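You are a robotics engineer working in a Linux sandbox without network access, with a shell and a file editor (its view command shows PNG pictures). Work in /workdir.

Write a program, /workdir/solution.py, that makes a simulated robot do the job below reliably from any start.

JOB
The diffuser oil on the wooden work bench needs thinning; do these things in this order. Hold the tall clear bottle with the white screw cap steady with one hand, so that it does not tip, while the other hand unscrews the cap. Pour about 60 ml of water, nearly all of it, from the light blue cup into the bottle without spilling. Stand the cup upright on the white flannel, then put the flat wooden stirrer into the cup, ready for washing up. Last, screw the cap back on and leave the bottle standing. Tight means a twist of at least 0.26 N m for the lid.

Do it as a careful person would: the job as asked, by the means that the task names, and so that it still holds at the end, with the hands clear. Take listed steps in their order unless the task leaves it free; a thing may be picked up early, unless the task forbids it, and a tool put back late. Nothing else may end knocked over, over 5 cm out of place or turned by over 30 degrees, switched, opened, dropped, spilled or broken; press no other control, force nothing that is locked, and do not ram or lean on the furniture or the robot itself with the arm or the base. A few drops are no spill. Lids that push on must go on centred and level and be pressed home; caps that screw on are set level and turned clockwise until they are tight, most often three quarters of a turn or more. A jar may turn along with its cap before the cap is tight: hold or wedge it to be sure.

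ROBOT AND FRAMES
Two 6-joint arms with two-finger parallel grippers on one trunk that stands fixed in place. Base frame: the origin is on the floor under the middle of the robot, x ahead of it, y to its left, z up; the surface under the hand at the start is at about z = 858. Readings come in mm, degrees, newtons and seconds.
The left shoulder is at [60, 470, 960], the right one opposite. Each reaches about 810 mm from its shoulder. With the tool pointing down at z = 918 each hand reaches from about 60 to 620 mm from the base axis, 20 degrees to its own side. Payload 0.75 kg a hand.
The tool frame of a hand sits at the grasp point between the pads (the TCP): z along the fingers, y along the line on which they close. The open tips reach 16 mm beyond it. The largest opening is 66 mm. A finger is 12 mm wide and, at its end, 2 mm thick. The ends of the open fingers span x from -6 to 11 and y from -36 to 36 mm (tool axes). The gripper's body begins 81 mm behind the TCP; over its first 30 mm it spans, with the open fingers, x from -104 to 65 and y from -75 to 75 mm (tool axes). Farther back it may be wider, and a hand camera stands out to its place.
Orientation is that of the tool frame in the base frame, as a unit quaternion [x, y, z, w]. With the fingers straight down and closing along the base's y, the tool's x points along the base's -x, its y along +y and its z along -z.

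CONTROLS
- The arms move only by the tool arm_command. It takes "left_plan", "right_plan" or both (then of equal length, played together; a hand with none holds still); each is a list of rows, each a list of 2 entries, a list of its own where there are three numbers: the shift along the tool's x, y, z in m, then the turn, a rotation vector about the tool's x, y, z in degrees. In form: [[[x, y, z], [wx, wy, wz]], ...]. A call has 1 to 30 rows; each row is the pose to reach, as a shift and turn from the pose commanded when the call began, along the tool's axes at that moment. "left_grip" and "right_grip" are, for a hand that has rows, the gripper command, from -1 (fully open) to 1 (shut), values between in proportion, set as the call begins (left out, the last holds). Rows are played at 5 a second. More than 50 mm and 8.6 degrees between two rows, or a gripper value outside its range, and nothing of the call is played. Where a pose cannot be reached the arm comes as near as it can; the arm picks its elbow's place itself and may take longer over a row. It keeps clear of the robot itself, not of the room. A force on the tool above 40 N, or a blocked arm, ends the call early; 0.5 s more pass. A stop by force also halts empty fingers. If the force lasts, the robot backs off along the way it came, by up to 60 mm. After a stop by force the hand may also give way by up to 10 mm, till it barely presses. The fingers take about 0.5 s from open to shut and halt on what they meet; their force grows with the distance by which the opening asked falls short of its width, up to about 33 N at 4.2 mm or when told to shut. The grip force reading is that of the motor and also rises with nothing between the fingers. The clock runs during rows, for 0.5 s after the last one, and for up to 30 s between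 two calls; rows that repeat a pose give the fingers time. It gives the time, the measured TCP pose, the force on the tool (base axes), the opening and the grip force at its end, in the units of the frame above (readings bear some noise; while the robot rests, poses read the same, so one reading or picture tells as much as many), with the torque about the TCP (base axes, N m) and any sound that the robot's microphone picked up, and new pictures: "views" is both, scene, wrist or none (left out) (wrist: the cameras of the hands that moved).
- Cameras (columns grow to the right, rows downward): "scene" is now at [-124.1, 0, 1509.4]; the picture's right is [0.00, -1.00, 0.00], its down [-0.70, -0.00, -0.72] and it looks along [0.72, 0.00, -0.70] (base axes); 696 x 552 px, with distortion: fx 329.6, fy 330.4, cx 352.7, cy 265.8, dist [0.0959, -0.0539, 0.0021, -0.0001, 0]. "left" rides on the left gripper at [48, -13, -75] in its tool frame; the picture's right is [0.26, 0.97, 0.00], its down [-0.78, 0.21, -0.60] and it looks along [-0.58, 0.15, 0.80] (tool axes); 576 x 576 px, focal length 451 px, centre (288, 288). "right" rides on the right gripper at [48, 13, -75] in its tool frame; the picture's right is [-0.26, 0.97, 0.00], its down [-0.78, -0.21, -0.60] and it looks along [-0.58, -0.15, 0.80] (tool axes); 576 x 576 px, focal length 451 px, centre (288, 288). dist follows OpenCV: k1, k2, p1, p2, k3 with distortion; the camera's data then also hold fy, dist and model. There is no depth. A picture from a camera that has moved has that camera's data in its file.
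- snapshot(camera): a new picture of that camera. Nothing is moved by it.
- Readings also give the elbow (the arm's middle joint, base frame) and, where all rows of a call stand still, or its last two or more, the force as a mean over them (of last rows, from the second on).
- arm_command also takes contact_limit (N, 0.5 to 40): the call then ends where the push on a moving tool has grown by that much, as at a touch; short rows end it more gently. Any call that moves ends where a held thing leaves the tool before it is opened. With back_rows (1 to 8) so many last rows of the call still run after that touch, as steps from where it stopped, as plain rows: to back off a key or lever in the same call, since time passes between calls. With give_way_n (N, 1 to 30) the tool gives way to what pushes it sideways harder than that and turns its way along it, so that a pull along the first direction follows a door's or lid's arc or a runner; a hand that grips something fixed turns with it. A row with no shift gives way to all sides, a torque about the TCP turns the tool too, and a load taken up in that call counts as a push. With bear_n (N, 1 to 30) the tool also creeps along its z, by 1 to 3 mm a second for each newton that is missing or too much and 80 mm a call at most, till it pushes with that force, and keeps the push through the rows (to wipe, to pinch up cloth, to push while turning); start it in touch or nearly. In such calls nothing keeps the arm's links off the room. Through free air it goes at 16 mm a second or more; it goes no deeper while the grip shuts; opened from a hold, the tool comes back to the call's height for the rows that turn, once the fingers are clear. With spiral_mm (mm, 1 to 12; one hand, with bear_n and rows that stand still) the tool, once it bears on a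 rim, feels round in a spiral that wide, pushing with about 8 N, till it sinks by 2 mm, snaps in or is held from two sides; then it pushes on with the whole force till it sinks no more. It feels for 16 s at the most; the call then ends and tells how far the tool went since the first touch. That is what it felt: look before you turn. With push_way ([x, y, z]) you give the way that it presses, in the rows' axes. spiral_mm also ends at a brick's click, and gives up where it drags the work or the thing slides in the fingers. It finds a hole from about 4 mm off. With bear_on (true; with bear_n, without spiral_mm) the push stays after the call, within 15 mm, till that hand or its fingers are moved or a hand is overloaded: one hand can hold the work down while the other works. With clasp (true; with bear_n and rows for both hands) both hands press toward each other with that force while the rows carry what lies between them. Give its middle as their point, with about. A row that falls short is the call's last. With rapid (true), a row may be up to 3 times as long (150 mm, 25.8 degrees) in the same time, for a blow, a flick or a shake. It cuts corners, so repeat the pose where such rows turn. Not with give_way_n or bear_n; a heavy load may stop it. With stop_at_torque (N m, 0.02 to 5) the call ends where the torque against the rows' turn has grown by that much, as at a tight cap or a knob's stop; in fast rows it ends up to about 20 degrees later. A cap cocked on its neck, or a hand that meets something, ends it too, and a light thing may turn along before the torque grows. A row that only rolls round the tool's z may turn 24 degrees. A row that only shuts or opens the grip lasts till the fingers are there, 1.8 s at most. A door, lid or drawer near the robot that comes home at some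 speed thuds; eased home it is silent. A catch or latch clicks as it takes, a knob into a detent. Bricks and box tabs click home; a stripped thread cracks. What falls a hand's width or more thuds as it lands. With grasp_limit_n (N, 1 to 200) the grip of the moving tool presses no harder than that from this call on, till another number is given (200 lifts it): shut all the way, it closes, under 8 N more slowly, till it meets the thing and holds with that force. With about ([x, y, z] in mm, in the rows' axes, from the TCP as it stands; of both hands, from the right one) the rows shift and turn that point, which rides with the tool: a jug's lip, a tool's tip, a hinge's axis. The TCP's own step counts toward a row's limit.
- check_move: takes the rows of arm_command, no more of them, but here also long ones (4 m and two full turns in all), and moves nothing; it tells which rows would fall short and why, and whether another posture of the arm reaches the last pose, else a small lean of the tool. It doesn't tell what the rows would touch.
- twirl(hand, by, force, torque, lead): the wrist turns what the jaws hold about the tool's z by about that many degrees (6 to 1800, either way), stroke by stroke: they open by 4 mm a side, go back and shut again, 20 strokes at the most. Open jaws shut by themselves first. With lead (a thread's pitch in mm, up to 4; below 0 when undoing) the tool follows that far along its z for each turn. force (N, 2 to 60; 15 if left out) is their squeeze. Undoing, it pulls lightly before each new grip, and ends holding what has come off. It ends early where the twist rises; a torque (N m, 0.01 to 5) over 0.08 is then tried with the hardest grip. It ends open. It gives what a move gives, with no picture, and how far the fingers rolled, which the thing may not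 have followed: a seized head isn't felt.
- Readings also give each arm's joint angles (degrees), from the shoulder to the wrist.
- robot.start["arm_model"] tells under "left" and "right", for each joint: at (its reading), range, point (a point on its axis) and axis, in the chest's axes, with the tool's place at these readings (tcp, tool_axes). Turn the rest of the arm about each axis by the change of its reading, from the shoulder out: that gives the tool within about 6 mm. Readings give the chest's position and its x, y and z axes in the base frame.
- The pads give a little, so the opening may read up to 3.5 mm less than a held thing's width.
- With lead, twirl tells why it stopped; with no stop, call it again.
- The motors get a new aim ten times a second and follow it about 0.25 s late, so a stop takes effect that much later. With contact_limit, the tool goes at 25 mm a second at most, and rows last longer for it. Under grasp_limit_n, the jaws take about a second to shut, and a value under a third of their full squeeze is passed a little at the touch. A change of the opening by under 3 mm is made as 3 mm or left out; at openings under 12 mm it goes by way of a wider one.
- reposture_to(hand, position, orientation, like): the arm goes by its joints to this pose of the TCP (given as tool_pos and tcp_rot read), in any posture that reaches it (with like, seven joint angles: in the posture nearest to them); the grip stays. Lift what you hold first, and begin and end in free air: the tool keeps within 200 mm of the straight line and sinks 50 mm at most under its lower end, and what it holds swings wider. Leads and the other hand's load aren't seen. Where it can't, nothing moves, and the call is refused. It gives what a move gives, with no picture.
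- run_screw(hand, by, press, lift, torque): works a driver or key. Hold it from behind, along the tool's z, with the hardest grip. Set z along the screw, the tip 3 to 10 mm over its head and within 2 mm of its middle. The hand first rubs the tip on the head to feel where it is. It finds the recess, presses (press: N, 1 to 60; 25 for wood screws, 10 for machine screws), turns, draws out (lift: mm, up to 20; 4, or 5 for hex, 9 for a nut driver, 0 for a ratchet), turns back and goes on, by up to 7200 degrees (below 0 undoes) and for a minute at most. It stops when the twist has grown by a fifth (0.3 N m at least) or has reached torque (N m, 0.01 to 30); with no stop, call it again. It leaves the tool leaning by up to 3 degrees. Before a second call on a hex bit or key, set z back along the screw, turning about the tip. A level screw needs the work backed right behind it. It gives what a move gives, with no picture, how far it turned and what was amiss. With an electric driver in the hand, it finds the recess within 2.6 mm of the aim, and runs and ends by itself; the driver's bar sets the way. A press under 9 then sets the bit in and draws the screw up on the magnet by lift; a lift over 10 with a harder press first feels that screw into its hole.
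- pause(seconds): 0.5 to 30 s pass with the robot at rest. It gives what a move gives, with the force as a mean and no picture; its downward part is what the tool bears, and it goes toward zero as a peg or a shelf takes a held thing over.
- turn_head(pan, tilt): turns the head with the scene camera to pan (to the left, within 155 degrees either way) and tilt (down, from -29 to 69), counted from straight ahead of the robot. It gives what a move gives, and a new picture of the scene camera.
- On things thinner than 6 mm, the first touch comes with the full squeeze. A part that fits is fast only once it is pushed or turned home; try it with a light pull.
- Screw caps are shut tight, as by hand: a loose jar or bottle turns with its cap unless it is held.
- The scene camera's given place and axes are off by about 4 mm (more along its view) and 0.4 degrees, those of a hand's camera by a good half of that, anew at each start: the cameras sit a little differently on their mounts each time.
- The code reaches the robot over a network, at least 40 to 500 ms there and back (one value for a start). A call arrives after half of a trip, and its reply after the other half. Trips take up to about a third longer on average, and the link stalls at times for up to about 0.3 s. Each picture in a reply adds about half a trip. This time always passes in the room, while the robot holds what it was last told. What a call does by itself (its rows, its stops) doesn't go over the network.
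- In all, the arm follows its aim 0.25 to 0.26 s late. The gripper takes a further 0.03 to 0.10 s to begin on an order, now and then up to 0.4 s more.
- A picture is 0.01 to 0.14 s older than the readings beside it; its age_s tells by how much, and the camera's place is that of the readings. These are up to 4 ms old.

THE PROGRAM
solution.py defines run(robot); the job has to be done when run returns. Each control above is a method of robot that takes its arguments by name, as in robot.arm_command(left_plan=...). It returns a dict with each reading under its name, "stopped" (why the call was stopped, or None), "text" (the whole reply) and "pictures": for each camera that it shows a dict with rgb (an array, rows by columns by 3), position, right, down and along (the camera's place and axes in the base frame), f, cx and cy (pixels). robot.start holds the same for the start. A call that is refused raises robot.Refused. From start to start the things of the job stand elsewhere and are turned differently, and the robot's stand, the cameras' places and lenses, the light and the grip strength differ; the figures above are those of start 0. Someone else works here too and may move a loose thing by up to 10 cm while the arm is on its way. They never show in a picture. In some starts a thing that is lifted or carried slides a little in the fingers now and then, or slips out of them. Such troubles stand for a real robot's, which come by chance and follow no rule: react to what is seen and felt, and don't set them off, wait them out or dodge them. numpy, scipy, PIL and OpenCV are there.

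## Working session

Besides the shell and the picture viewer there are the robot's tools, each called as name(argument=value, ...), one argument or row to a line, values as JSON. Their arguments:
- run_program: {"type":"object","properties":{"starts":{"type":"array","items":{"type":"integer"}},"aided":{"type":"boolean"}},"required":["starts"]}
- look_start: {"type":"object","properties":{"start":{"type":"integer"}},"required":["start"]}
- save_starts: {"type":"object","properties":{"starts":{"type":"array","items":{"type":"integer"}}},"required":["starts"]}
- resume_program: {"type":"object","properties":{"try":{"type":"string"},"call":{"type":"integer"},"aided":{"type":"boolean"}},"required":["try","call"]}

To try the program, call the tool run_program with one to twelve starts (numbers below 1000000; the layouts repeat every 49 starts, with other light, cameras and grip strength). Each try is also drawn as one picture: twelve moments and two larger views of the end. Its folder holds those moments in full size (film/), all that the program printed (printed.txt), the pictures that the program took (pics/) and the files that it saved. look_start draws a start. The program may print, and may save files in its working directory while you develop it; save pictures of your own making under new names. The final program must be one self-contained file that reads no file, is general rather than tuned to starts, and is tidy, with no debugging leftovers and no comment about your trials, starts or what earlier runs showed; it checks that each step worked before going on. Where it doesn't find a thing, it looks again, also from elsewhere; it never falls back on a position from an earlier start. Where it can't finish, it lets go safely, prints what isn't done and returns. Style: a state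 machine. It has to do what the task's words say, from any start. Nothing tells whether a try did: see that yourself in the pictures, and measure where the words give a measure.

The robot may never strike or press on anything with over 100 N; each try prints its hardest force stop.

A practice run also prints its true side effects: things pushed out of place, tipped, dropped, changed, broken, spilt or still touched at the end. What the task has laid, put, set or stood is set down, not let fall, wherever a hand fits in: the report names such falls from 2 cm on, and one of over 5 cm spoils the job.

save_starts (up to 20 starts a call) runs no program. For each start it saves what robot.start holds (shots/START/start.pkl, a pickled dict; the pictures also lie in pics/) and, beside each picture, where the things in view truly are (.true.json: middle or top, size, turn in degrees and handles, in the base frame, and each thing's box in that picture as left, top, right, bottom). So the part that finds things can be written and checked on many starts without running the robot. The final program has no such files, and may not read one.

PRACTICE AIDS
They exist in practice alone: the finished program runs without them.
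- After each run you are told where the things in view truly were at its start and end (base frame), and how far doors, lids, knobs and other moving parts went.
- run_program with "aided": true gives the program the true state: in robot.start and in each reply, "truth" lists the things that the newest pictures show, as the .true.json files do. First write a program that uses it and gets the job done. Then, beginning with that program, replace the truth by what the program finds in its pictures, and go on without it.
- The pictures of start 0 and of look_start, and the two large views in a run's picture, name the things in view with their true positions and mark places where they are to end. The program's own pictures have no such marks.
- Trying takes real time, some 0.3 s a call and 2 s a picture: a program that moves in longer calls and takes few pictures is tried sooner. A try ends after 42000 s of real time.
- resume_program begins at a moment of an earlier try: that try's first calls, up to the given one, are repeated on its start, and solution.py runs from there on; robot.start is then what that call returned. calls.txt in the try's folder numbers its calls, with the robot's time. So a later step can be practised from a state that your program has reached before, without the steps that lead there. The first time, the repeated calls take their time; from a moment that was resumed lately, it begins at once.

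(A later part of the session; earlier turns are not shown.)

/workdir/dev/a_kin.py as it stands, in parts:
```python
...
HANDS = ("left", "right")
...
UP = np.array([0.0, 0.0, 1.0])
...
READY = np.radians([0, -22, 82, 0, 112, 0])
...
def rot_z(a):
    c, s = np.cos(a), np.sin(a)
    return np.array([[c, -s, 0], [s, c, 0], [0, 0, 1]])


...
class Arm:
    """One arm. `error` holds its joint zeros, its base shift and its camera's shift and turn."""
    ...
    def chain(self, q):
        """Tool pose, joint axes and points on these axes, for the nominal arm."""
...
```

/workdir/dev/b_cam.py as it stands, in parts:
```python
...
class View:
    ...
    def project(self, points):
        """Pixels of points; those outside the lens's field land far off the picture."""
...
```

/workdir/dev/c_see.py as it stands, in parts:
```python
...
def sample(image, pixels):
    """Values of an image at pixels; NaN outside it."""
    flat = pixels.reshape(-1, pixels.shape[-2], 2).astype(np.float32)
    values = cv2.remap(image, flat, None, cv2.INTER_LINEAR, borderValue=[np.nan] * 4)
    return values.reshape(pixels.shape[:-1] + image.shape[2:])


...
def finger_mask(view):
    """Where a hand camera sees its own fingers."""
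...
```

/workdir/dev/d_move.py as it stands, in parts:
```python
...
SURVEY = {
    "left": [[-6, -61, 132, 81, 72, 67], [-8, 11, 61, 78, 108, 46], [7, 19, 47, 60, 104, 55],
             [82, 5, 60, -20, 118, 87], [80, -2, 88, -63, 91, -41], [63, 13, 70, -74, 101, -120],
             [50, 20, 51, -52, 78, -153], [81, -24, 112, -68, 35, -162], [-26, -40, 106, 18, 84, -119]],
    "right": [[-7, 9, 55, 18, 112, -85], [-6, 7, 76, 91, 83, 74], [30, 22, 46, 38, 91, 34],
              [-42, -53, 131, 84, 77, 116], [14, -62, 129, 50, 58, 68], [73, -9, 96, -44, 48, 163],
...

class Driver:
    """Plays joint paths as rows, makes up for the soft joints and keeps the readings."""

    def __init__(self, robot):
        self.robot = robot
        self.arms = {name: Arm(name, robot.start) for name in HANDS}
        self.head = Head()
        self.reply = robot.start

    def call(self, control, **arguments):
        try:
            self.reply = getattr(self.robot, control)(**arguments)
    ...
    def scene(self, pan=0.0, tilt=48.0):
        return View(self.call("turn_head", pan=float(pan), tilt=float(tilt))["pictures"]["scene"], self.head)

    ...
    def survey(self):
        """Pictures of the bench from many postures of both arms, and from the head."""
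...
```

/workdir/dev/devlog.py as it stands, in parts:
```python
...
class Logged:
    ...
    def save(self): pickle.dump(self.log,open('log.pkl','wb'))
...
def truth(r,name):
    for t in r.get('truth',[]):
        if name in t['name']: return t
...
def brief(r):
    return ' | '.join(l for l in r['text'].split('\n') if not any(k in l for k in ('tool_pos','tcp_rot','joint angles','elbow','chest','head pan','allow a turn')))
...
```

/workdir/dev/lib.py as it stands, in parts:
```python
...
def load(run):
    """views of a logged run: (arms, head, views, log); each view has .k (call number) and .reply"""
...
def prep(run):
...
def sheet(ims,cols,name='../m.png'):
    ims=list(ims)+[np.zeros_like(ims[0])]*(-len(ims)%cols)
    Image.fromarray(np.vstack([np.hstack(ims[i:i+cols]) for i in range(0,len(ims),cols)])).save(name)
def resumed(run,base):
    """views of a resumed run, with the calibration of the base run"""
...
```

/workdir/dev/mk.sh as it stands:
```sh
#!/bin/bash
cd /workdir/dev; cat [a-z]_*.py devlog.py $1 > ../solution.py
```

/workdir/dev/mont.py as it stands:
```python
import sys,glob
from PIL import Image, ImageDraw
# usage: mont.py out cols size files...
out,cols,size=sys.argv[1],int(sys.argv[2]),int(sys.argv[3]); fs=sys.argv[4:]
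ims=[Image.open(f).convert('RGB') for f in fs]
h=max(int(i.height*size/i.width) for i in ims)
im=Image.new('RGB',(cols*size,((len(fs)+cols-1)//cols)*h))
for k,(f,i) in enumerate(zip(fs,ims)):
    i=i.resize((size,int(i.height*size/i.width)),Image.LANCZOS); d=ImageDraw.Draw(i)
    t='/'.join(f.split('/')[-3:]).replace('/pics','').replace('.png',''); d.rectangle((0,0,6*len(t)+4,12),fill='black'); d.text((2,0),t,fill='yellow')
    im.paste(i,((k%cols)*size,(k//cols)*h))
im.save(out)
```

resume_program(
  try="010_start5",
  call=98,
  aided=true,
)

```text
start 5: the program ran to its end; ended at 353 s after 90 calls; force stops 0; side effects: scent oil is still touched; scent oil/cap is still touched; picture: runs/021_start5/film.png
truly, at the start (base frame, mm): diffuser oil bottle middle [371.0, 190.0, 963.0], turned 6.0 degrees; soaking beaker middle [455.0, 384.0, 899.0], turned -44.0 degrees; face flannel middle [366.0, -175.0, 859.0], its own corners [[288.0, -92.0, 859.0], [283.0, -249.0, 859.0], [440.0, -257.0, 859.0], [445.0, -99.0, 859.0]], 100% lying open; wooden stirrer middle [304.0, 262.0, 859.0], turned -90.0 degrees; lid middle [371.0, 190.0, 1058.0], turned 6.0 degrees; stud press lever middle [602.0, -303.0, 1084.0], turned to -0.0 degrees (shut 0.0, open 32.0); make-up brush middle [554.0, 459.0, 863.0], turned -78.0 degrees; spare brush head middle [549.0, 584.0, 864.0], turned -100.0 degrees; leather tab middle [538.0, -343.0, 861.0], turned -102.0 degrees; rechargeable battery middle [569.0, 311.0, 867.0], turned -90.0 degrees; hot towel cabinet door middle [697.0, -549.0, 987.0], turned to 0.0 degrees (shut 0.0, open 88.0); sponge middle [627.0, -403.0, 873.0]; stud press ram middle [668.0, -304.0, 973.0], slid to 0.0 (shut 0.0, open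 37.0); leather tab middle [538.0, -243.0, 861.0], turned -82.0 degrees
truly, at the end (base frame, mm): diffuser oil bottle middle [375.0, 187.0, 966.0], turned -120.0 degrees; soaking beaker middle [455.0, 384.0, 899.0], turned -44.0 degrees; face flannel middle [366.0, -175.0, 859.0], its own corners [[288.0, -92.0, 859.0], [283.0, -249.0, 859.0], [440.0, -257.0, 859.0], [445.0, -99.0, 859.0]], 100% lying open; wooden stirrer middle [304.0, 262.0, 859.0], turned -90.0 degrees; lid middle [373.0, 201.0, 1061.0], turned 154.0 degrees; rechargeable battery middle [569.0, 221.0, 867.0], turned -90.0 degrees; rechargeable battery middle [569.0, 251.0, 867.0], turned -90.0 degrees; battery tray middle [569.0, 267.0, 862.0], turned -90.0 degrees; rechargeable battery middle [569.0, 283.0, 867.0], turned -90.0 degrees; electric toothbrush power button middle [583.0, 27.0, 956.0], slid to -0.0 (shut 0.0, open 3.0); electric toothbrush middle [598.0, 27.0, 964.0], turned -90.0 degrees; salt scoop middle [646.0, 206.0, 871.0], turned -90.0 degrees; battery tester test button middle [704.0, 169.0, 882.0], slid to -0.0 (shut 0.0, open 3.0); make-up brush middle [554.0, 459.0, 863.0], turned -78.0 degrees; battery charger switch middle [721.0, 293.0, 886.0], slid to 0.0 (shut 0.0, open 14.0); battery tester middle [729.0, 151.0, 875.0], turned -90.0 degrees
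truly, parts that move: stud press lever turns from 0 (shut) to 32 (open) degrees: -0 at the start, -0 to -0 on the way, -0 at the end; hot towel cabinet door turns from 0 (shut) to 88 (open) degrees: 0 at the start, 0 to 0 on the way, 0 at the end; stud press ram slides from 0 (shut) to 37 (open) mm: 0 at the start, 0 to 0 on the way, 0 at the end; hot towel cabinet switch slides from 0 (shut) to 14 (open) mm: 0 at the start, 0 to 0 on the way, 0 at the end; battery tester test button slides from 0 (shut) to 3 (open) mm: -0 at the start, -0 to -0 on the way, -0 at the end; label printer print button slides from 0 (shut) to 3 (open) mm: -0 at the start, -0 to -0 on the way, -0 at the end; label printer roll cover turns from 0 (shut) to 100 (open) degrees: -0 at the start, -0 to -0 on the way, -0 at the end; left bench unit top drawer slides from 0 (shut) to 504 (open) mm: 0 at the start, 0 to 0 on the way, 0 at the end
35.5 lid [333.0, 427.0, 871.0] y128.0 t0
40.2 [ 60.9  44.6  63.2 131.7  18.7  45.7] bottle [370.0, 193.0, 963.0] y7.0 t0
lid [370.0, 194.0, 1088.0] y179.0 t0; bottle [370.0, 193.0, 963.0] y7.0 t0
[ck a 35 ] set M 0.04/0.15 Fz 6 w 35.5 [  0.4  -0.3 213.5] lag -0.1 1064.0 178.0 0 7.0
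0 M 0.39/0.01 Fz -6 w 35.5 [ -1.   -0.3 209.5] lag -0.4 1060.0 88.0 0 7.0
1 M 0.37/-0.04 Fz -8 w 35.9 [ -1.   -0.5 208.6] lag -0.2 1059.0 -3.0 0 6.0
2 M 0.50/-0.04 Fz -2 w 35.9 [ -0.7  -0.1 207.7] lag -0.2 1058.0 -95.0 0 6.0
3 M 1.03/-0.57 Fz -6 w 32.8 [ -6.   -7.7 209.1] lag 0.3 1059.0 -150.0 3 -25.0
4 M 1.14/-0.68 Fz -1 w 34.3 [ -2.9  -4.5 208.4] lag 0.9 1059.0 -163.0 3 -38.0
5 M 1.17/-0.89 Fz -5 w 32.8 [ -5.7  -6.5 209.6] lag 1.2 1060.0 177.0 5 -58.0
6 M 1.13/-0.71 Fz -5 w 32.8 [ -4.5  -6.1 209.3] lag 1.3 1060.0 148.0 8 -87.0
7 M 0.73/-0.60 Fz -6 w 33.5 [ -0.6  -0.7 207.2] lag 0.7 1060.0 102.0 10 -134.0
```

```bash
cd /workdir; F=($(ls runs/021_start5/pics/*.png | tail -17)); python3 dev/mont.py m.png 4 400 ${F[0]} ${F[1]} ${F[3]} ${F[4]} ${F[5]} ${F[6]} ${F[7]} ${F[8]} ${F[9]} ${F[11]} ${F[12]} ${F[16]}
```

```text
(no output)
```

View /workdir/m.png

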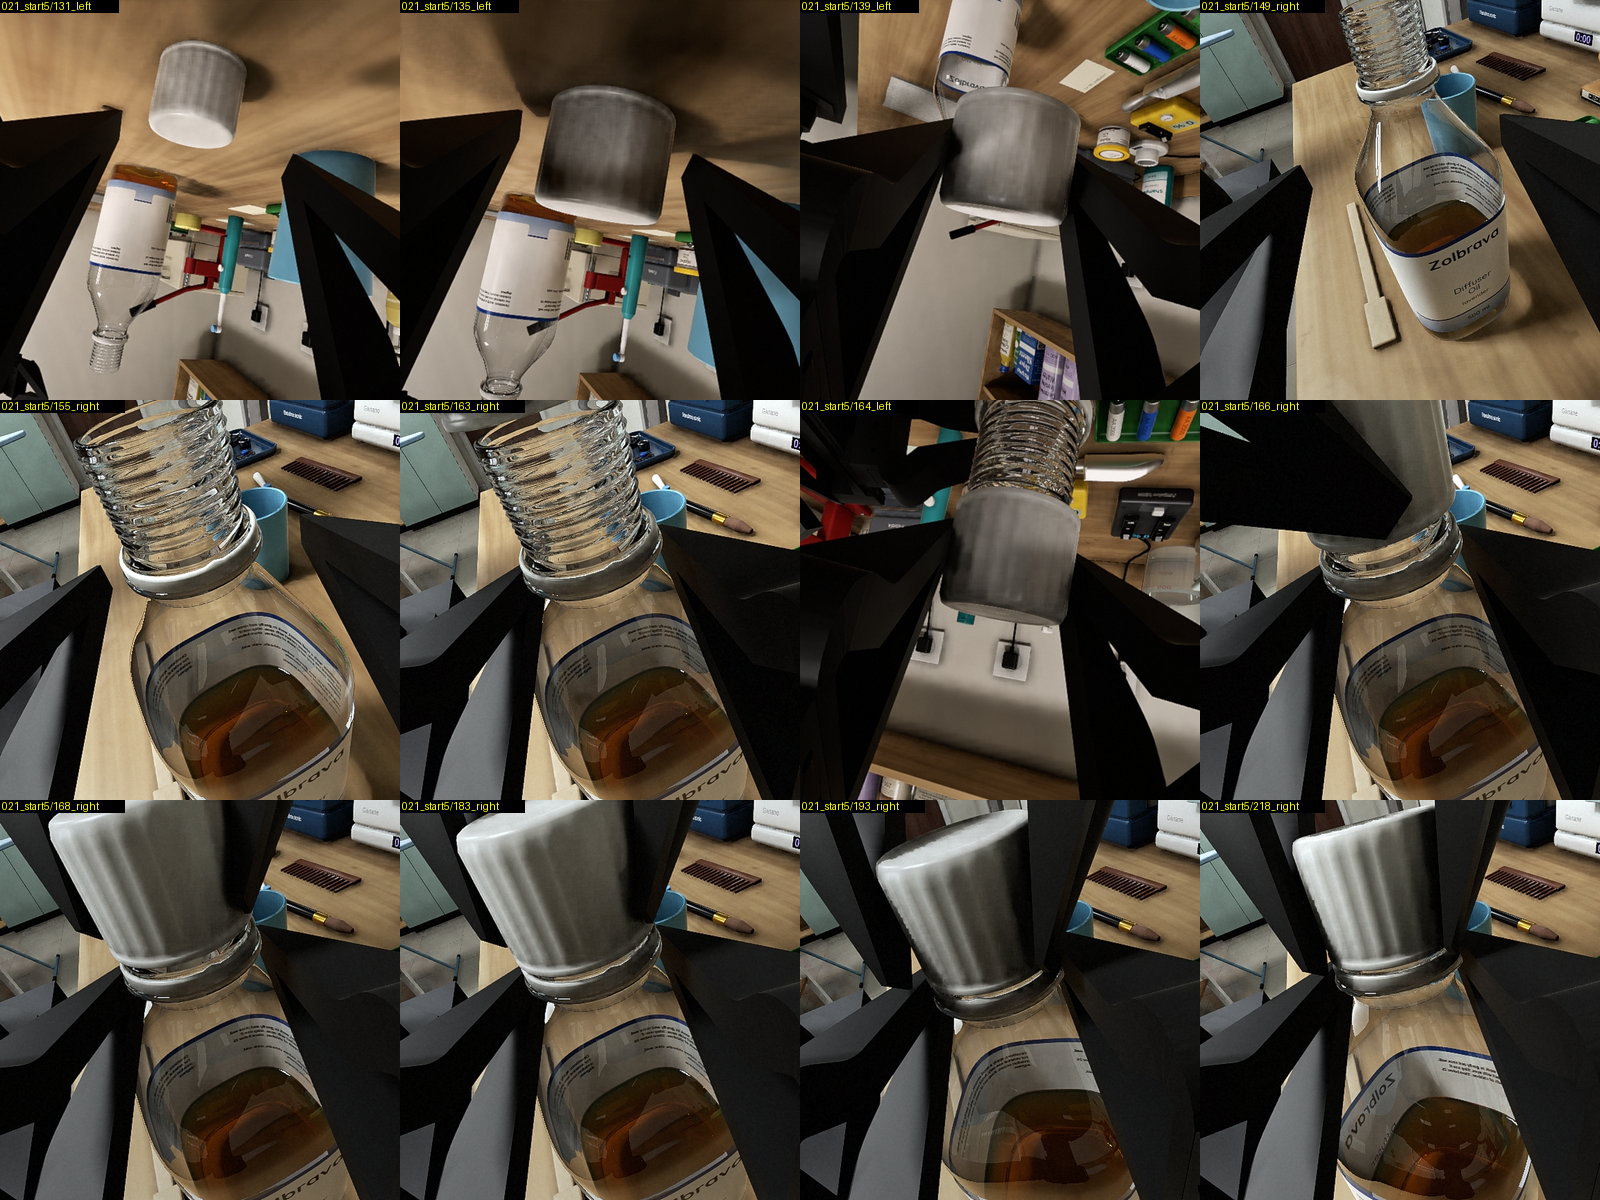

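```bash
cd /workdir/dev; cat > exp11.py <<'EOF'
def run(robot):
    robot=Logged(robot)
    try:
        d=Driver(robot); d.survey(); d.scene(0)
    finally: robot.save()
EOF
./mk.sh exp11.py
```

```text
(no output)
```

run_program(
  starts=[7,16,19,12,37,29],
  aided=true,
)

```text
start 7: the program ran to its end; ended at 65 s after 25 calls; force stops 0; side effects: none; picture: runs/022_start7/film.png
truly, at the start (base frame, mm): diffuser oil bottle middle [462.0, 48.0, 966.0], turned -58.0 degrees; soaking beaker middle [535.0, 412.0, 902.0], turned -51.0 degrees; face flannel middle [520.0, -194.0, 862.0], its own corners [[440.0, -112.0, 862.0], [438.0, -270.0, 862.0], [595.0, -274.0, 862.0], [597.0, -116.0, 862.0]], 100% lying open; wooden stirrer middle [566.0, 251.0, 862.0], turned -17.0 degrees
truly, at the end (base frame, mm): diffuser oil bottle middle [462.0, 48.0, 966.0], turned -58.0 degrees; soaking beaker middle [535.0, 412.0, 902.0], turned -51.0 degrees; face flannel middle [520.0, -194.0, 862.0], its own corners [[440.0, -112.0, 862.0], [438.0, -270.0, 862.0], [595.0, -274.0, 862.0], [597.0, -116.0, 862.0]], 100% lying open; wooden stirrer middle [566.0, 251.0, 862.0], turned -17.0 degrees
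truly, parts that move: stud press lever turns from 0 (shut) to 32 (open) degrees: -0 at the start, -0 to -0 on the way, -0 at the end; electric toothbrush power button slides from 0 (shut) to 3 (open) mm: -0 at the start, -0 to -0 on the way, -0 at the end

start 16: the program crashed; ended at 37 s after 15 calls; force stops 0; side effects: none; picture: runs/022_start16/film.png
truly, at the start (base frame, mm): diffuser oil bottle middle [571.0, 167.0, 975.0], turned 78.0 degrees; soaking beaker middle [582.0, 341.0, 911.0], turned -118.0 degrees; face flannel middle [557.0, -138.0, 871.0], its own corners [[472.0, -61.0, 871.0], [481.0, -218.0, 871.0], [638.0, -212.0, 871.0], [629.0, -55.0, 871.0]], 100% lying open; wooden stirrer middle [457.0, 354.0, 871.0], turned -118.0 degrees; lid middle [571.0, 167.0, 1070.0], turned 78.0 degrees
truly, at the end (base frame, mm): diffuser oil bottle middle [571.0, 167.0, 975.0], turned 78.0 degrees; face flannel middle [557.0, -138.0, 871.0], its own corners [[472.0, -61.0, 871.0], [481.0, -218.0, 871.0], [638.0, -212.0, 871.0], [629.0, -55.0, 871.0]], 100% lying open; wooden stirrer middle [457.0, 354.0, 871.0], turned -118.0 degrees; lid middle [571.0, 167.0, 1070.0], turned 78.0 degrees
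truly, parts that move: stud press lever turns from 0 (shut) to 32 (open) degrees: -0 at the start, -0 to -0 on the way, -0 at the end; electric toothbrush power button slides from 0 (shut) to 3 (open) mm: -0 at the start, -0 to -0 on the way, -0 at the end
Traceback (most recent call last):
  File "solution.py", line 628, in run
    d=Driver(robot); d.survey(); d.scene(0)
                     ~~~~~~~~^^
  File "solution.py", line 578, in survey
    raise Trouble("an arm was stopped while looking round")
<run_path>.Trouble: an arm was stopped while looking round

start 19: the program ran to its end; ended at 65 s after 25 calls; force stops 0; side effects: none; picture: runs/022_start19/film.png
truly, at the start (base frame, mm): diffuser oil bottle middle [510.0, -386.0, 967.0], turned 93.0 degrees; soaking beaker middle [567.0, 33.0, 903.0], turned 68.0 degrees; face flannel middle [408.0, -536.0, 864.0], its own corners [[338.0, -445.0, 864.0], [318.0, -601.0, 864.0], [473.0, -625.0, 864.0], [494.0, -469.0, 864.0]], 100% lying open; wooden stirrer middle [466.0, -19.0, 864.0], turned -110.0 degrees; lid middle [510.0, -386.0, 1062.0], turned 93.0 degrees; stud press lever middle [630.0, -687.0, 1088.0], turned to -0.0 degrees (shut 0.0, open 32.0); label roll middle [613.0, -514.0, 876.0], turned -96.0 degrees; leather tab middle [572.0, -621.0, 865.0], turned -88.0 degrees; electric toothbrush middle [659.0, -358.0, 968.0], turned -96.0 degrees
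truly, at the end (base frame, mm): diffuser oil bottle middle [510.0, -386.0, 967.0], turned 93.0 degrees; soaking beaker middle [567.0, 33.0, 903.0], turned 68.0 degrees; face flannel middle [408.0, -536.0, 864.0], its own corners [[338.0, -445.0, 864.0], [318.0, -601.0, 864.0], [473.0, -625.0, 864.0], [494.0, -469.0, 864.0]], 100% lying open; wooden stirrer middle [466.0, -19.0, 864.0], turned -110.0 degrees; lid middle [510.0, -386.0, 1062.0], turned 93.0 degrees; stud press lever middle [630.0, -687.0, 1088.0], turned to -0.0 degrees (shut 0.0, open 32.0)
truly, parts that move: stud press lever turns from 0 (shut) to 32 (open) degrees: -0 at the start, -0 to -0 on the way, -0 at the end; stud press ram slides from 0 (shut) to 37 (open) mm: 0 at the start, 0 to 0 on the way, 0 at the end; label printer print button slides from 0 (shut) to 3 (open) mm: -0 at the start, -0 to -0 on the way, -0 at the end; electric toothbrush power button slides from 0 (shut) to 3 (open) mm: -0 at the start, -0 to -0 on the way, -0 at the end; ultrasonic cleaner start button slides from 0 (shut) to 3 (open) mm: -0 at the start, -0 to -0 on the way, -0 at the end

start 12: the program ran to its end; ended at 62 s after 25 calls; force stops 0; side effects: none; picture: runs/022_start12/film.png
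truly, at the start (base frame, mm): diffuser oil bottle middle [469.0, 94.0, 966.0], turned -106.0 degrees; soaking beaker middle [456.0, 339.0, 902.0], turned 4.0 degrees; face flannel middle [359.0, -94.0, 862.0], its own corners [[281.0, -11.0, 862.0], [276.0, -168.0, 862.0], [433.0, -175.0, 862.0], [438.0, -18.0, 862.0]], 100% lying open; wooden stirrer middle [258.0, 404.0, 862.0], turned -85.0 degrees; make-up brush middle [546.0, 540.0, 866.0], turned -78.0 degrees; stud press lever middle [595.0, -222.0, 1087.0], turned to -0.0 degrees (shut 0.0, open 32.0); rechargeable battery middle [561.0, 392.0, 870.0], turned -90.0 degrees; rechargeable battery middle [561.0, 364.0, 870.0], turned -90.0 degrees; battery tray middle [561.0, 348.0, 865.0], turned -90.0 degrees; rechargeable battery middle [561.0, 332.0, 870.0], turned -90.0 degrees; face flannel middle [580.0, -582.0, 862.0], its own corners [[500.0, -528.0, 862.0], [499.0, -626.0, 862.0], [658.0, -633.0, 862.0], [658.0, -535.0, 862.0]], 100% lying open; spare brush head middle [541.0, 665.0, 867.0], turned -100.0 degrees; lid middle [469.0, 94.0, 1061.0], turned -106.0 degrees; hot towel cabinet door middle [690.0, -467.0, 990.0], turned to 0.0 degrees (shut 0.0, open 88.0); rechargeable battery middle [561.0, 302.0, 870.0], turned -90.0 degrees; leather tab middle [531.0, -262.0, 864.0], turned -102.0 degrees
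truly, at the end (base frame, mm): diffuser oil bottle middle [469.0, 94.0, 966.0], turned -106.0 degrees; soaking beaker middle [456.0, 339.0, 902.0], turned 4.0 degrees; face flannel middle [359.0, -94.0, 862.0], its own corners [[281.0, -11.0, 862.0], [276.0, -168.0, 862.0], [433.0, -175.0, 862.0], [438.0, -18.0, 862.0]], 100% lying open; wooden stirrer middle [258.0, 404.0, 862.0], turned -85.0 degrees; stud press lever middle [595.0, -222.0, 1087.0], turned to -0.0 degrees (shut 0.0, open 32.0); make-up brush middle [546.0, 540.0, 866.0], turned -78.0 degrees; lid middle [469.0, 94.0, 1061.0], turned -106.0 degrees; rechargeable battery middle [561.0, 392.0, 870.0], turned -90.0 degrees
truly, parts that move: stud press lever turns from 0 (shut) to 32 (open) degrees: -0 at the start, -0 to -0 on the way, -0 at the end; hot towel cabinet door turns from 0 (shut) to 88 (open) degrees: 0 at the start, 0 to 0 on the way, 0 at the end; stud press ram slides from 0 (shut) to 37 (open) mm: 0 at the start, 0 to 0 on the way, 0 at the end; hot towel cabinet switch slides from 0 (shut) to 14 (open) mm: 0 at the start, 0 to 0 on the way, 0 at the end; electric toothbrush power button slides from 0 (shut) to 3 (open) mm: -0 at the start, -0 to -0 on the way, -0 at the end; battery tester test button slides from 0 (shut) to 3 (open) mm: -0 at the start, -0 to -0 on the way, -0 at the end; label printer print button slides from 0 (shut) to 3 (open) mm: -0 at the start, -0 to -0 on the way, -0 at the end

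start 37: the program ran to its end; ended at 72 s after 25 calls; force stops 0; side effects: none; picture: runs/022_start37/film.png
truly, at the start (base frame, mm): diffuser oil bottle middle [488.0, -35.0, 975.0], turned 65.0 degrees; soaking beaker middle [494.0, 93.0, 911.0], turned 96.0 degrees; face flannel middle [404.0, -364.0, 871.0], its own corners [[324.0, -283.0, 871.0], [323.0, -440.0, 871.0], [480.0, -443.0, 871.0], [481.0, -286.0, 871.0]], 100% lying open; wooden stirrer middle [311.0, 24.0, 871.0], turned 73.0 degrees; stud press lever middle [643.0, -486.0, 1096.0], turned to -0.0 degrees (shut 0.0, open 32.0); spare brush head middle [566.0, 400.0, 876.0], turned -99.0 degrees; leather tab middle [578.0, -427.0, 873.0], turned -81.0 degrees; leather tab middle [580.0, -527.0, 873.0], turned -101.0 degrees; signet ring middle [569.0, 597.0, 878.0], turned -69.0 degrees; flower brooch middle [592.0, 546.0, 878.0], turned -89.0 degrees; trinket dish middle [591.0, 603.0, 876.0], turned -89.0 degrees; tap aerator middle [611.0, 594.0, 880.0], turned -89.0 degrees; make-up brush middle [574.0, 275.0, 875.0], turned -77.0 degrees; label roll middle [605.0, -316.0, 883.0], turned -89.0 degrees; silver bangle middle [590.0, 655.0, 878.0], turned -89.0 degrees; stud press ram middle [709.0, -484.0, 985.0], slid to 0.0 (shut 0.0, open 37.0)
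truly, at the end (base frame, mm): diffuser oil bottle middle [488.0, -35.0, 975.0], turned 65.0 degrees; soaking beaker middle [494.0, 93.0, 911.0], turned 96.0 degrees; face flannel middle [404.0, -364.0, 871.0], its own corners [[324.0, -283.0, 871.0], [323.0, -440.0, 871.0], [480.0, -443.0, 871.0], [481.0, -286.0, 871.0]], 100% lying open; wooden stirrer middle [311.0, 24.0, 871.0], turned 73.0 degrees; stud press lever middle [643.0, -486.0, 1096.0], turned to -0.0 degrees (shut 0.0, open 32.0); spare brush head middle [566.0, 400.0, 876.0], turned -99.0 degrees; leather tab middle [578.0, -427.0, 873.0], turned -81.0 degrees
truly, parts that move: stud press lever turns from 0 (shut) to 32 (open) degrees: -0 at the start, -0 to -0 on the way, -0 at the end; stud press ram slides from 0 (shut) to 37 (open) mm: 0 at the start, 0 to 0 on the way, 0 at the end; hot towel cabinet door turns from 0 (shut) to 88 (open) degrees: 0 at the start, 0 to 0 on the way, 0 at the end; label printer print button slides from 0 (shut) to 3 (open) mm: -0 at the start, -0 to -0 on the way, -0 at the end; electric toothbrush power button slides from 0 (shut) to 3 (open) mm: -0 at the start, -0 to -0 on the way, -0 at the end; battery charger switch slides from 0 (shut) to 14 (open) mm: 0 at the start, 0 to 0 on the way, 0 at the end; ultraviolet steriliser start button slides from 0 (shut) to 3 (open) mm: -0 at the start, -0 to -0 on the way, -0 at the end

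start 29: the program ran to its end; ended at 62 s after 25 calls; force stops 0; side effects: none; picture: runs/022_start29/film.png
truly, at the start (base frame, mm): diffuser oil bottle middle [430.0, 150.0, 960.0], turned -152.0 degrees; soaking beaker middle [449.0, 330.0, 896.0], turned -73.0 degrees; face flannel middle [345.0, -128.0, 856.0], its own corners [[268.0, -42.0, 856.0], [260.0, -200.0, 856.0], [417.0, -210.0, 856.0], [425.0, -53.0, 856.0]], 100% lying open; wooden stirrer middle [289.0, 439.0, 856.0], turned 118.0 degrees; stud press lever middle [578.0, -260.0, 1081.0], turned to -0.0 degrees (shut 0.0, open 32.0); lid middle [430.0, 150.0, 1055.0], turned -152.0 degrees; make-up brush middle [545.0, 503.0, 860.0], turned -79.0 degrees; leather tab middle [513.0, -299.0, 858.0], turned -103.0 degrees; rechargeable battery middle [557.0, 354.0, 864.0], turned -91.0 degrees; hot towel cabinet door middle [668.0, -507.0, 984.0], turned to 0.0 degrees (shut 0.0, open 88.0); spare brush head middle [542.0, 628.0, 861.0], turned -101.0 degrees; rechargeable battery middle [556.0, 327.0, 864.0], turned -91.0 degrees; face flannel middle [555.0, -620.0, 856.0], its own corners [[477.0, -564.0, 856.0], [474.0, -662.0, 856.0], [632.0, -673.0, 856.0], [635.0, -575.0, 856.0]], 100% lying open; battery tray middle [556.0, 310.0, 859.0], turned -91.0 degrees; rechargeable battery middle [556.0, 294.0, 864.0], turned -91.0 degrees; sponge middle [602.0, -361.0, 869.0]
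truly, at the end (base frame, mm): diffuser oil bottle middle [430.0, 150.0, 960.0], turned -152.0 degrees; soaking beaker middle [449.0, 330.0, 896.0], turned -73.0 degrees; face flannel middle [345.0, -128.0, 856.0], its own corners [[268.0, -42.0, 856.0], [260.0, -200.0, 856.0], [417.0, -210.0, 856.0], [425.0, -53.0, 856.0]], 100% lying open; wooden stirrer middle [289.0, 439.0, 856.0], turned 118.0 degrees; stud press lever middle [578.0, -260.0, 1081.0], turned to -0.0 degrees (shut 0.0, open 32.0); lid middle [430.0, 150.0, 1055.0], turned -152.0 degrees; make-up brush middle [545.0, 503.0, 860.0], turned -79.0 degrees; hot towel cabinet door middle [668.0, -507.0, 984.0], turned to 0.0 degrees (shut 0.0, open 88.0)
truly, parts that move: stud press lever turns from 0 (shut) to 32 (open) degrees: -0 at the start, -0 to -0 on the way, -0 at the end; hot towel cabinet door turns from 0 (shut) to 88 (open) degrees: 0 at the start, 0 to 0 on the way, 0 at the end; stud press ram slides from 0 (shut) to 37 (open) mm: 0 at the start, 0 to 0 on the way, 0 at the end; hot towel cabinet switch slides from 0 (shut) to 14 (open) mm: 0 at the start, 0 to 0 on the way, 0 at the end; electric toothbrush power button slides from 0 (shut) to 3 (open) mm: -0 at the start, -0 to -0 on the way, -0 at the end; battery tester test button slides from 0 (shut) to 3 (open) mm: -0 at the start, -0 to -0 on the way, -0 at the end; label printer print button slides from 0 (shut) to 3 (open) mm: -0 at the start, -0 to -0 on the way, -0 at the end
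```

```bash
cd /workdir/dev; cat > t.py <<'EOF'
from lib import *
log=pickle.load(open('../runs/022_start16/log.pkl','rb'))
for n,kw,r in log[-4:]:
    print(n,len(kw.get('left_plan',[])),r['stopped'],r['left_joint angles'],r['right_joint angles'])
print(brief(log[-1][2]))
EOF
python3 t.py
```

```text
arm_command 1 None [81.9, 4.6, 0.0, 60.0, -19.8, 117.9, 87.0] [-42.0, -53.2, 0.0, 130.9, 84.0, 76.8, 115.8]
arm_command 22 None [79.9, -2.1, 0.0, 87.5, -62.7, 91.1, -41.3] [14.0, -62.2, 0.0, 128.9, 49.9, 58.0, 68.4]
arm_command 1 None [79.9, -2.2, 0.0, 87.8, -63.0, 91.0, -41.3] [14.0, -62.2, 0.0, 128.9, 49.9, 58.0, 68.4]
arm_command 13 stopped in row 7 (right hand): the arm was blocked; the commanded pose is now the measured one [73.9, 4.3, 0.0, 81.6, -67.0, 94.7, -69.4] [33.4, -44.2, 0.0, 117.4, 17.9, 54.0, 101.1]
clock: 37.1 | left_force: [4.8, -15.5, 6.1] | left_moment: [0.17, -0.11, 0.24] | left_grip_width: 66.1 | left_grip_force: 0.1 | right_force: [4.7, 3.2, 5.4] | right_moment: [0.14, -0.34, -0.19] | right_grip_width: 66.1 | right_grip_force: 0.0 | the right upper arm leant on something, up to 33 N | hardest press of base, trunk or arm so far: 32 N | stops so far: 1 | stopped in row 7 (right hand): the arm was blocked; the commanded pose is now the measured one
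```

```bash
cd /workdir/dev; cat > exp12.py <<'EOF'
def run(robot):
    for p,t in ((-100,30),(-150,30),(100,30),(150,30)): robot.turn_head(pan=p,tilt=t)
EOF
./mk.sh exp12.py
```

```text
(no output)
```

run_program(
  starts=[16],
  aided=true,
)

```text
start 16: the program ran to its end; ended at 10 s after 4 calls; force stops 0; side effects: none; picture: runs/023_start16/film.png
truly, at the start (base frame, mm): diffuser oil bottle middle [571.0, 167.0, 975.0], turned 78.0 degrees; soaking beaker middle [582.0, 341.0, 911.0], turned -118.0 degrees; face flannel middle [557.0, -138.0, 871.0], its own corners [[472.0, -61.0, 871.0], [481.0, -218.0, 871.0], [638.0, -212.0, 871.0], [629.0, -55.0, 871.0]], 100% lying open; wooden stirrer middle [457.0, 354.0, 871.0], turned -118.0 degrees; lid middle [571.0, 167.0, 1070.0], turned 78.0 degrees
truly, at the end (base frame, mm): soaking beaker middle [582.0, 341.0, 911.0], turned -118.0 degrees; wooden stirrer middle [457.0, 354.0, 871.0], turned -118.0 degrees
```

```bash
cd /workdir; python3 dev/mont.py m.png 2 696 $(ls runs/023_start16/pics/*scene.png | tail -4)
```

```text
(no output)
```

View /workdir/m.png

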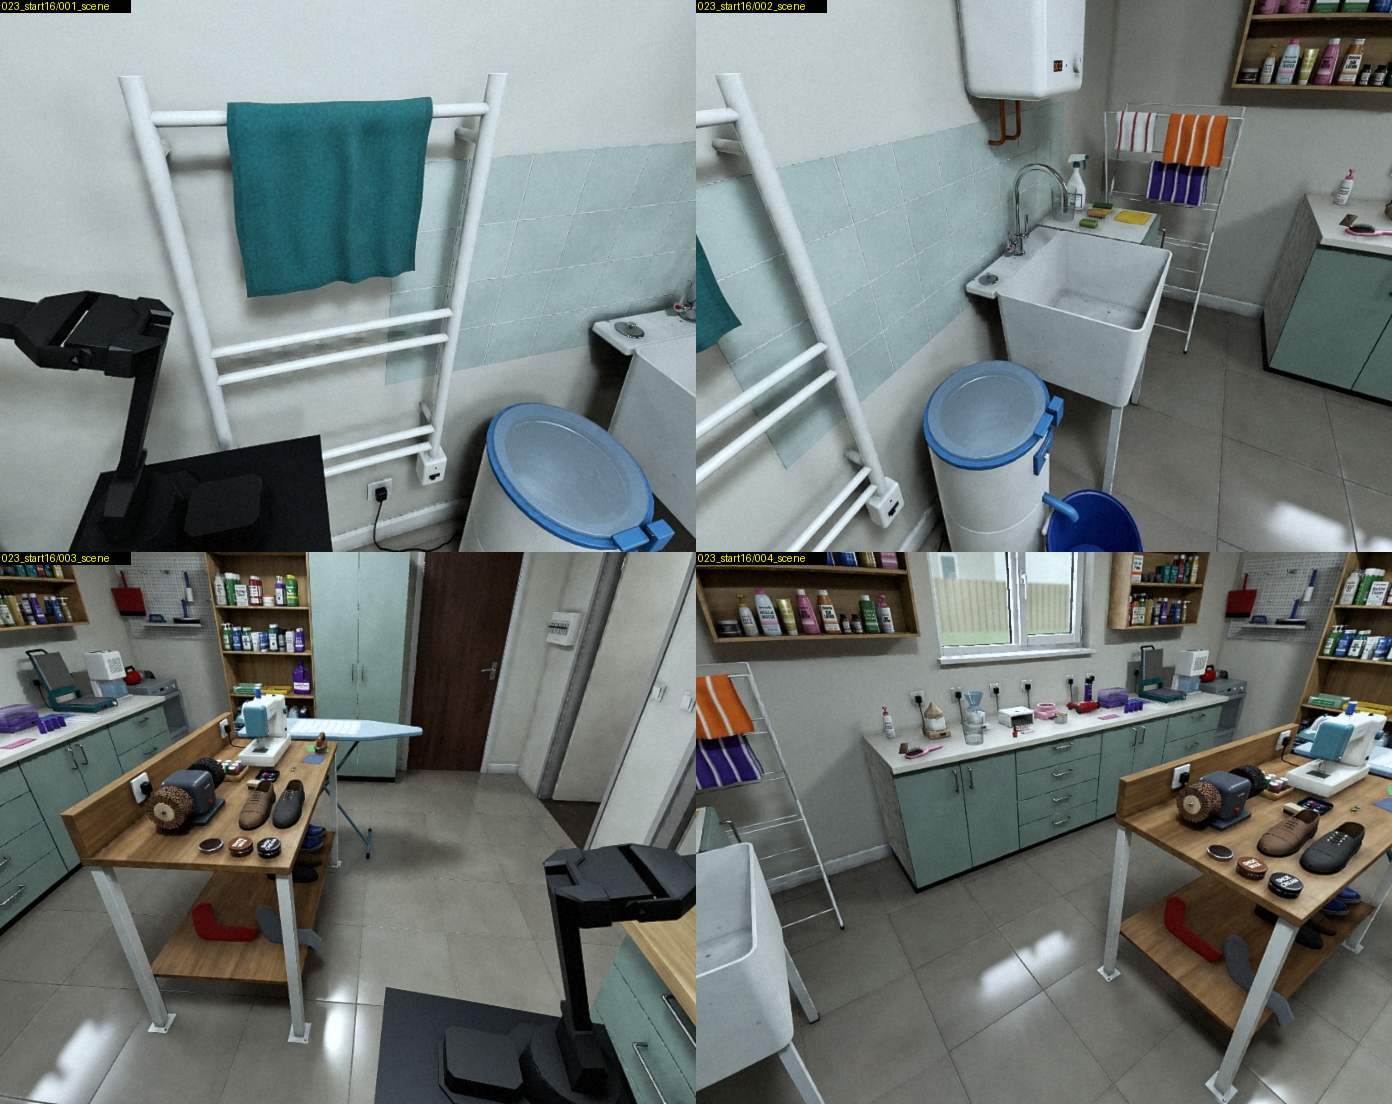

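```bash
cd /workdir/dev; python3 - <<'EOF'
s=open('d_move.py').read()
old=s[s.index('    "right": [[-7, 9'):s.index('}\n\n\nclass Driver')]
new='''    "right": [[-5, 9, 55, 18, 112, -85], [-6, 7, 76, 91, 83, 74], [-42, -53, 131, 84, 77, 116],
              [5, -60, 129, 52, 62, 68], [30, 22, 46, 38, 91, 34], [73, -9, 96, -44, 48, 163],
              [63, -15, 102, -74, 38, -83], [56, 25, 43, -50, 87, -129], [79, -16, 85, -32, 116, 13]],
'''
open('d_move.py','w').write(s.replace(old,new))
EOF
cat > t.py <<'EOF'
from lib import *
st=pickle.load(open('/workdir/shots/5/start.pkl','rb'))
for h in HANDS:
    A=Arm(h,st); Q=np.r_[[A.read],np.radians(SURVEY[h]),[READY]]
    o=[]
    for a,b in zip(Q,Q[1:]):
        c=[A.chain(q) for q in np.linspace(a,b,20)]
        o.append((int(max(abs(x[2][2][1]) for x in c)),int(max(abs(x[2][3][1]) for x in c)),int(max(abs(x[0][1,3]) for x in c)),int(min(x[0][2,3] for x in c)),int(max(x[0][0,3] for x in c))))
    print(h,o)
ims=[]
for run in ('022_start7','022_start19','022_start12','022_start37','022_start29','005_start0'):
    arms,head,views,log,X=prep('../runs/'+run)
    z=truth(log[0][2],'beaker')['foot_top_z'][0]
    m=X[(X[:,0]>200)&(X[:,0]<800)&(abs(X[:,2]-860)<30),2]
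    h=ndimage.gaussian_filter1d(np.histogram(m,np.arange(830,890,.5))[0]*1.,3)
    print(run,z,830.25+h.argmax()/2,np.percentile(m,10),len(m))
    g=np.stack(np.meshgrid(np.arange(900.,150,-3),np.arange(800.,-800,-3),z,indexing='ij'),-1)[:,:,0]
    S=[]
    for v in views[3:23]:
        im=v.rgb.astype(np.float32)*v.carrier.gains; im[finger_mask(v)]=np.nan
        S.append(sample(im,v.project(g)))
    ims.append(np.nan_to_num(np.nanmedian(S,0)).clip(0,255).astype(np.uint8))
sheet(ims,3)
EOF
python3 -W ignore t.py
```

```text
left [(469, 477, 469, 1155, 300), (486, 525, 335, 1247, 436), (486, 525, 335, 1237, 459), (451, 417, 251, 1172, 459), (421, 126, 154, 1180, 296), (421, 126, 206, 1191, 405), (357, 131, 206, 1210, 512), (536, 240, 169, 1218, 512), (542, 525, 512, 1173, 378), (469, 525, 512, 1185, 290)]
right [(479, 502, 470, 1157, 448), (480, 511, 446, 1186, 495), (481, 565, 418, 1239, 495), (490, 530, 418, 1201, 291), (498, 465, 316, 1180, 432), (458, 247, 112, 1148, 432), (487, 220, 133, 1181, 364), (487, 220, 133, 1203, 475), (494, 220, 264, 1198, 475), (498, 470, 470, 1197, 290)]
022_start7 859.0 866.75 859.9500127739802 2559
022_start19 861.0 857.75 854.7773438713726 2212
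022_start12 859.0 861.75 855.808683584325 1498
022_start37 868.0 869.75 866.8934685879527 1688
022_start29 853.0 858.75 851.3729114715591 2085
005_start0 858.0 861.25 855.3998629095547 1837
```

View /workdir/m.png

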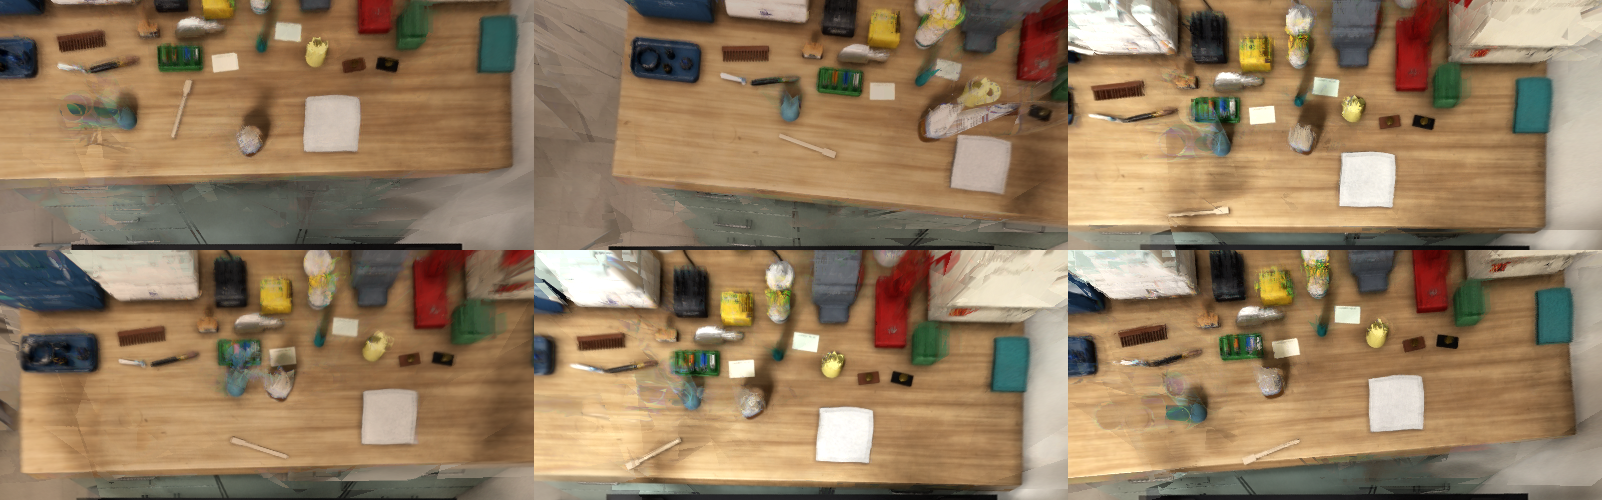

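```bash
cd /workdir/dev; sed -i 's/\[-6, 7, 76, 91, 83, 74\], \[-42, -53, 131, 84, 77, 116\]/[0, 7, 76, 91, 80, 74], [-32, -55, 131, 84, 72, 116]/' d_move.py; cat > t.py <<'EOF'
from lib import *
arms,head,views,log,X=prep('../runs/007_start5')
views+=resumed('012_start5','007_start5')[2]+resumed('021_start5','007_start5')[2][:8]
def ortho(vs,c,yaw,w,h,res):
    g=np.stack(np.meshgrid(np.arange(-w,w,res),np.arange(h,-h,-res),0.),-1)[:,:,0]@rot_z(np.radians(yaw)).T+c
    S=[]
    for v in vs:
        im=v.rgb.astype(np.float32)*v.carrier.gains; im[finger_mask(v)]=np.nan
        S.append(sample(im,v.project(g)))
    o=np.nan_to_num(np.nanmedian(S,0)).clip(0,255).astype(np.uint8)
    o[::int(10/res),::4]=(255,0,0); o[::4,::int(10/res)]=(255,0,0)
    return o
hv=[v for v in views[3:] if v.on_hand]
a=ortho(hv[:18],np.array([304.5,263,863]),-90,100,20,.125)
b=np.array([371.2,193.6,856.7])
vs=[v for v in resumed('021_start5','007_start5')[2] if v.cam=='right' and v.k>0][:2]
bs=[ortho([v],b+UP*104,7.5,50,50,.125) for v in vs]
Image.fromarray(np.vstack([a,np.hstack(bs)])).save('../m.png')
EOF
python3 -W ignore t.py
```

```text
(no output)
```

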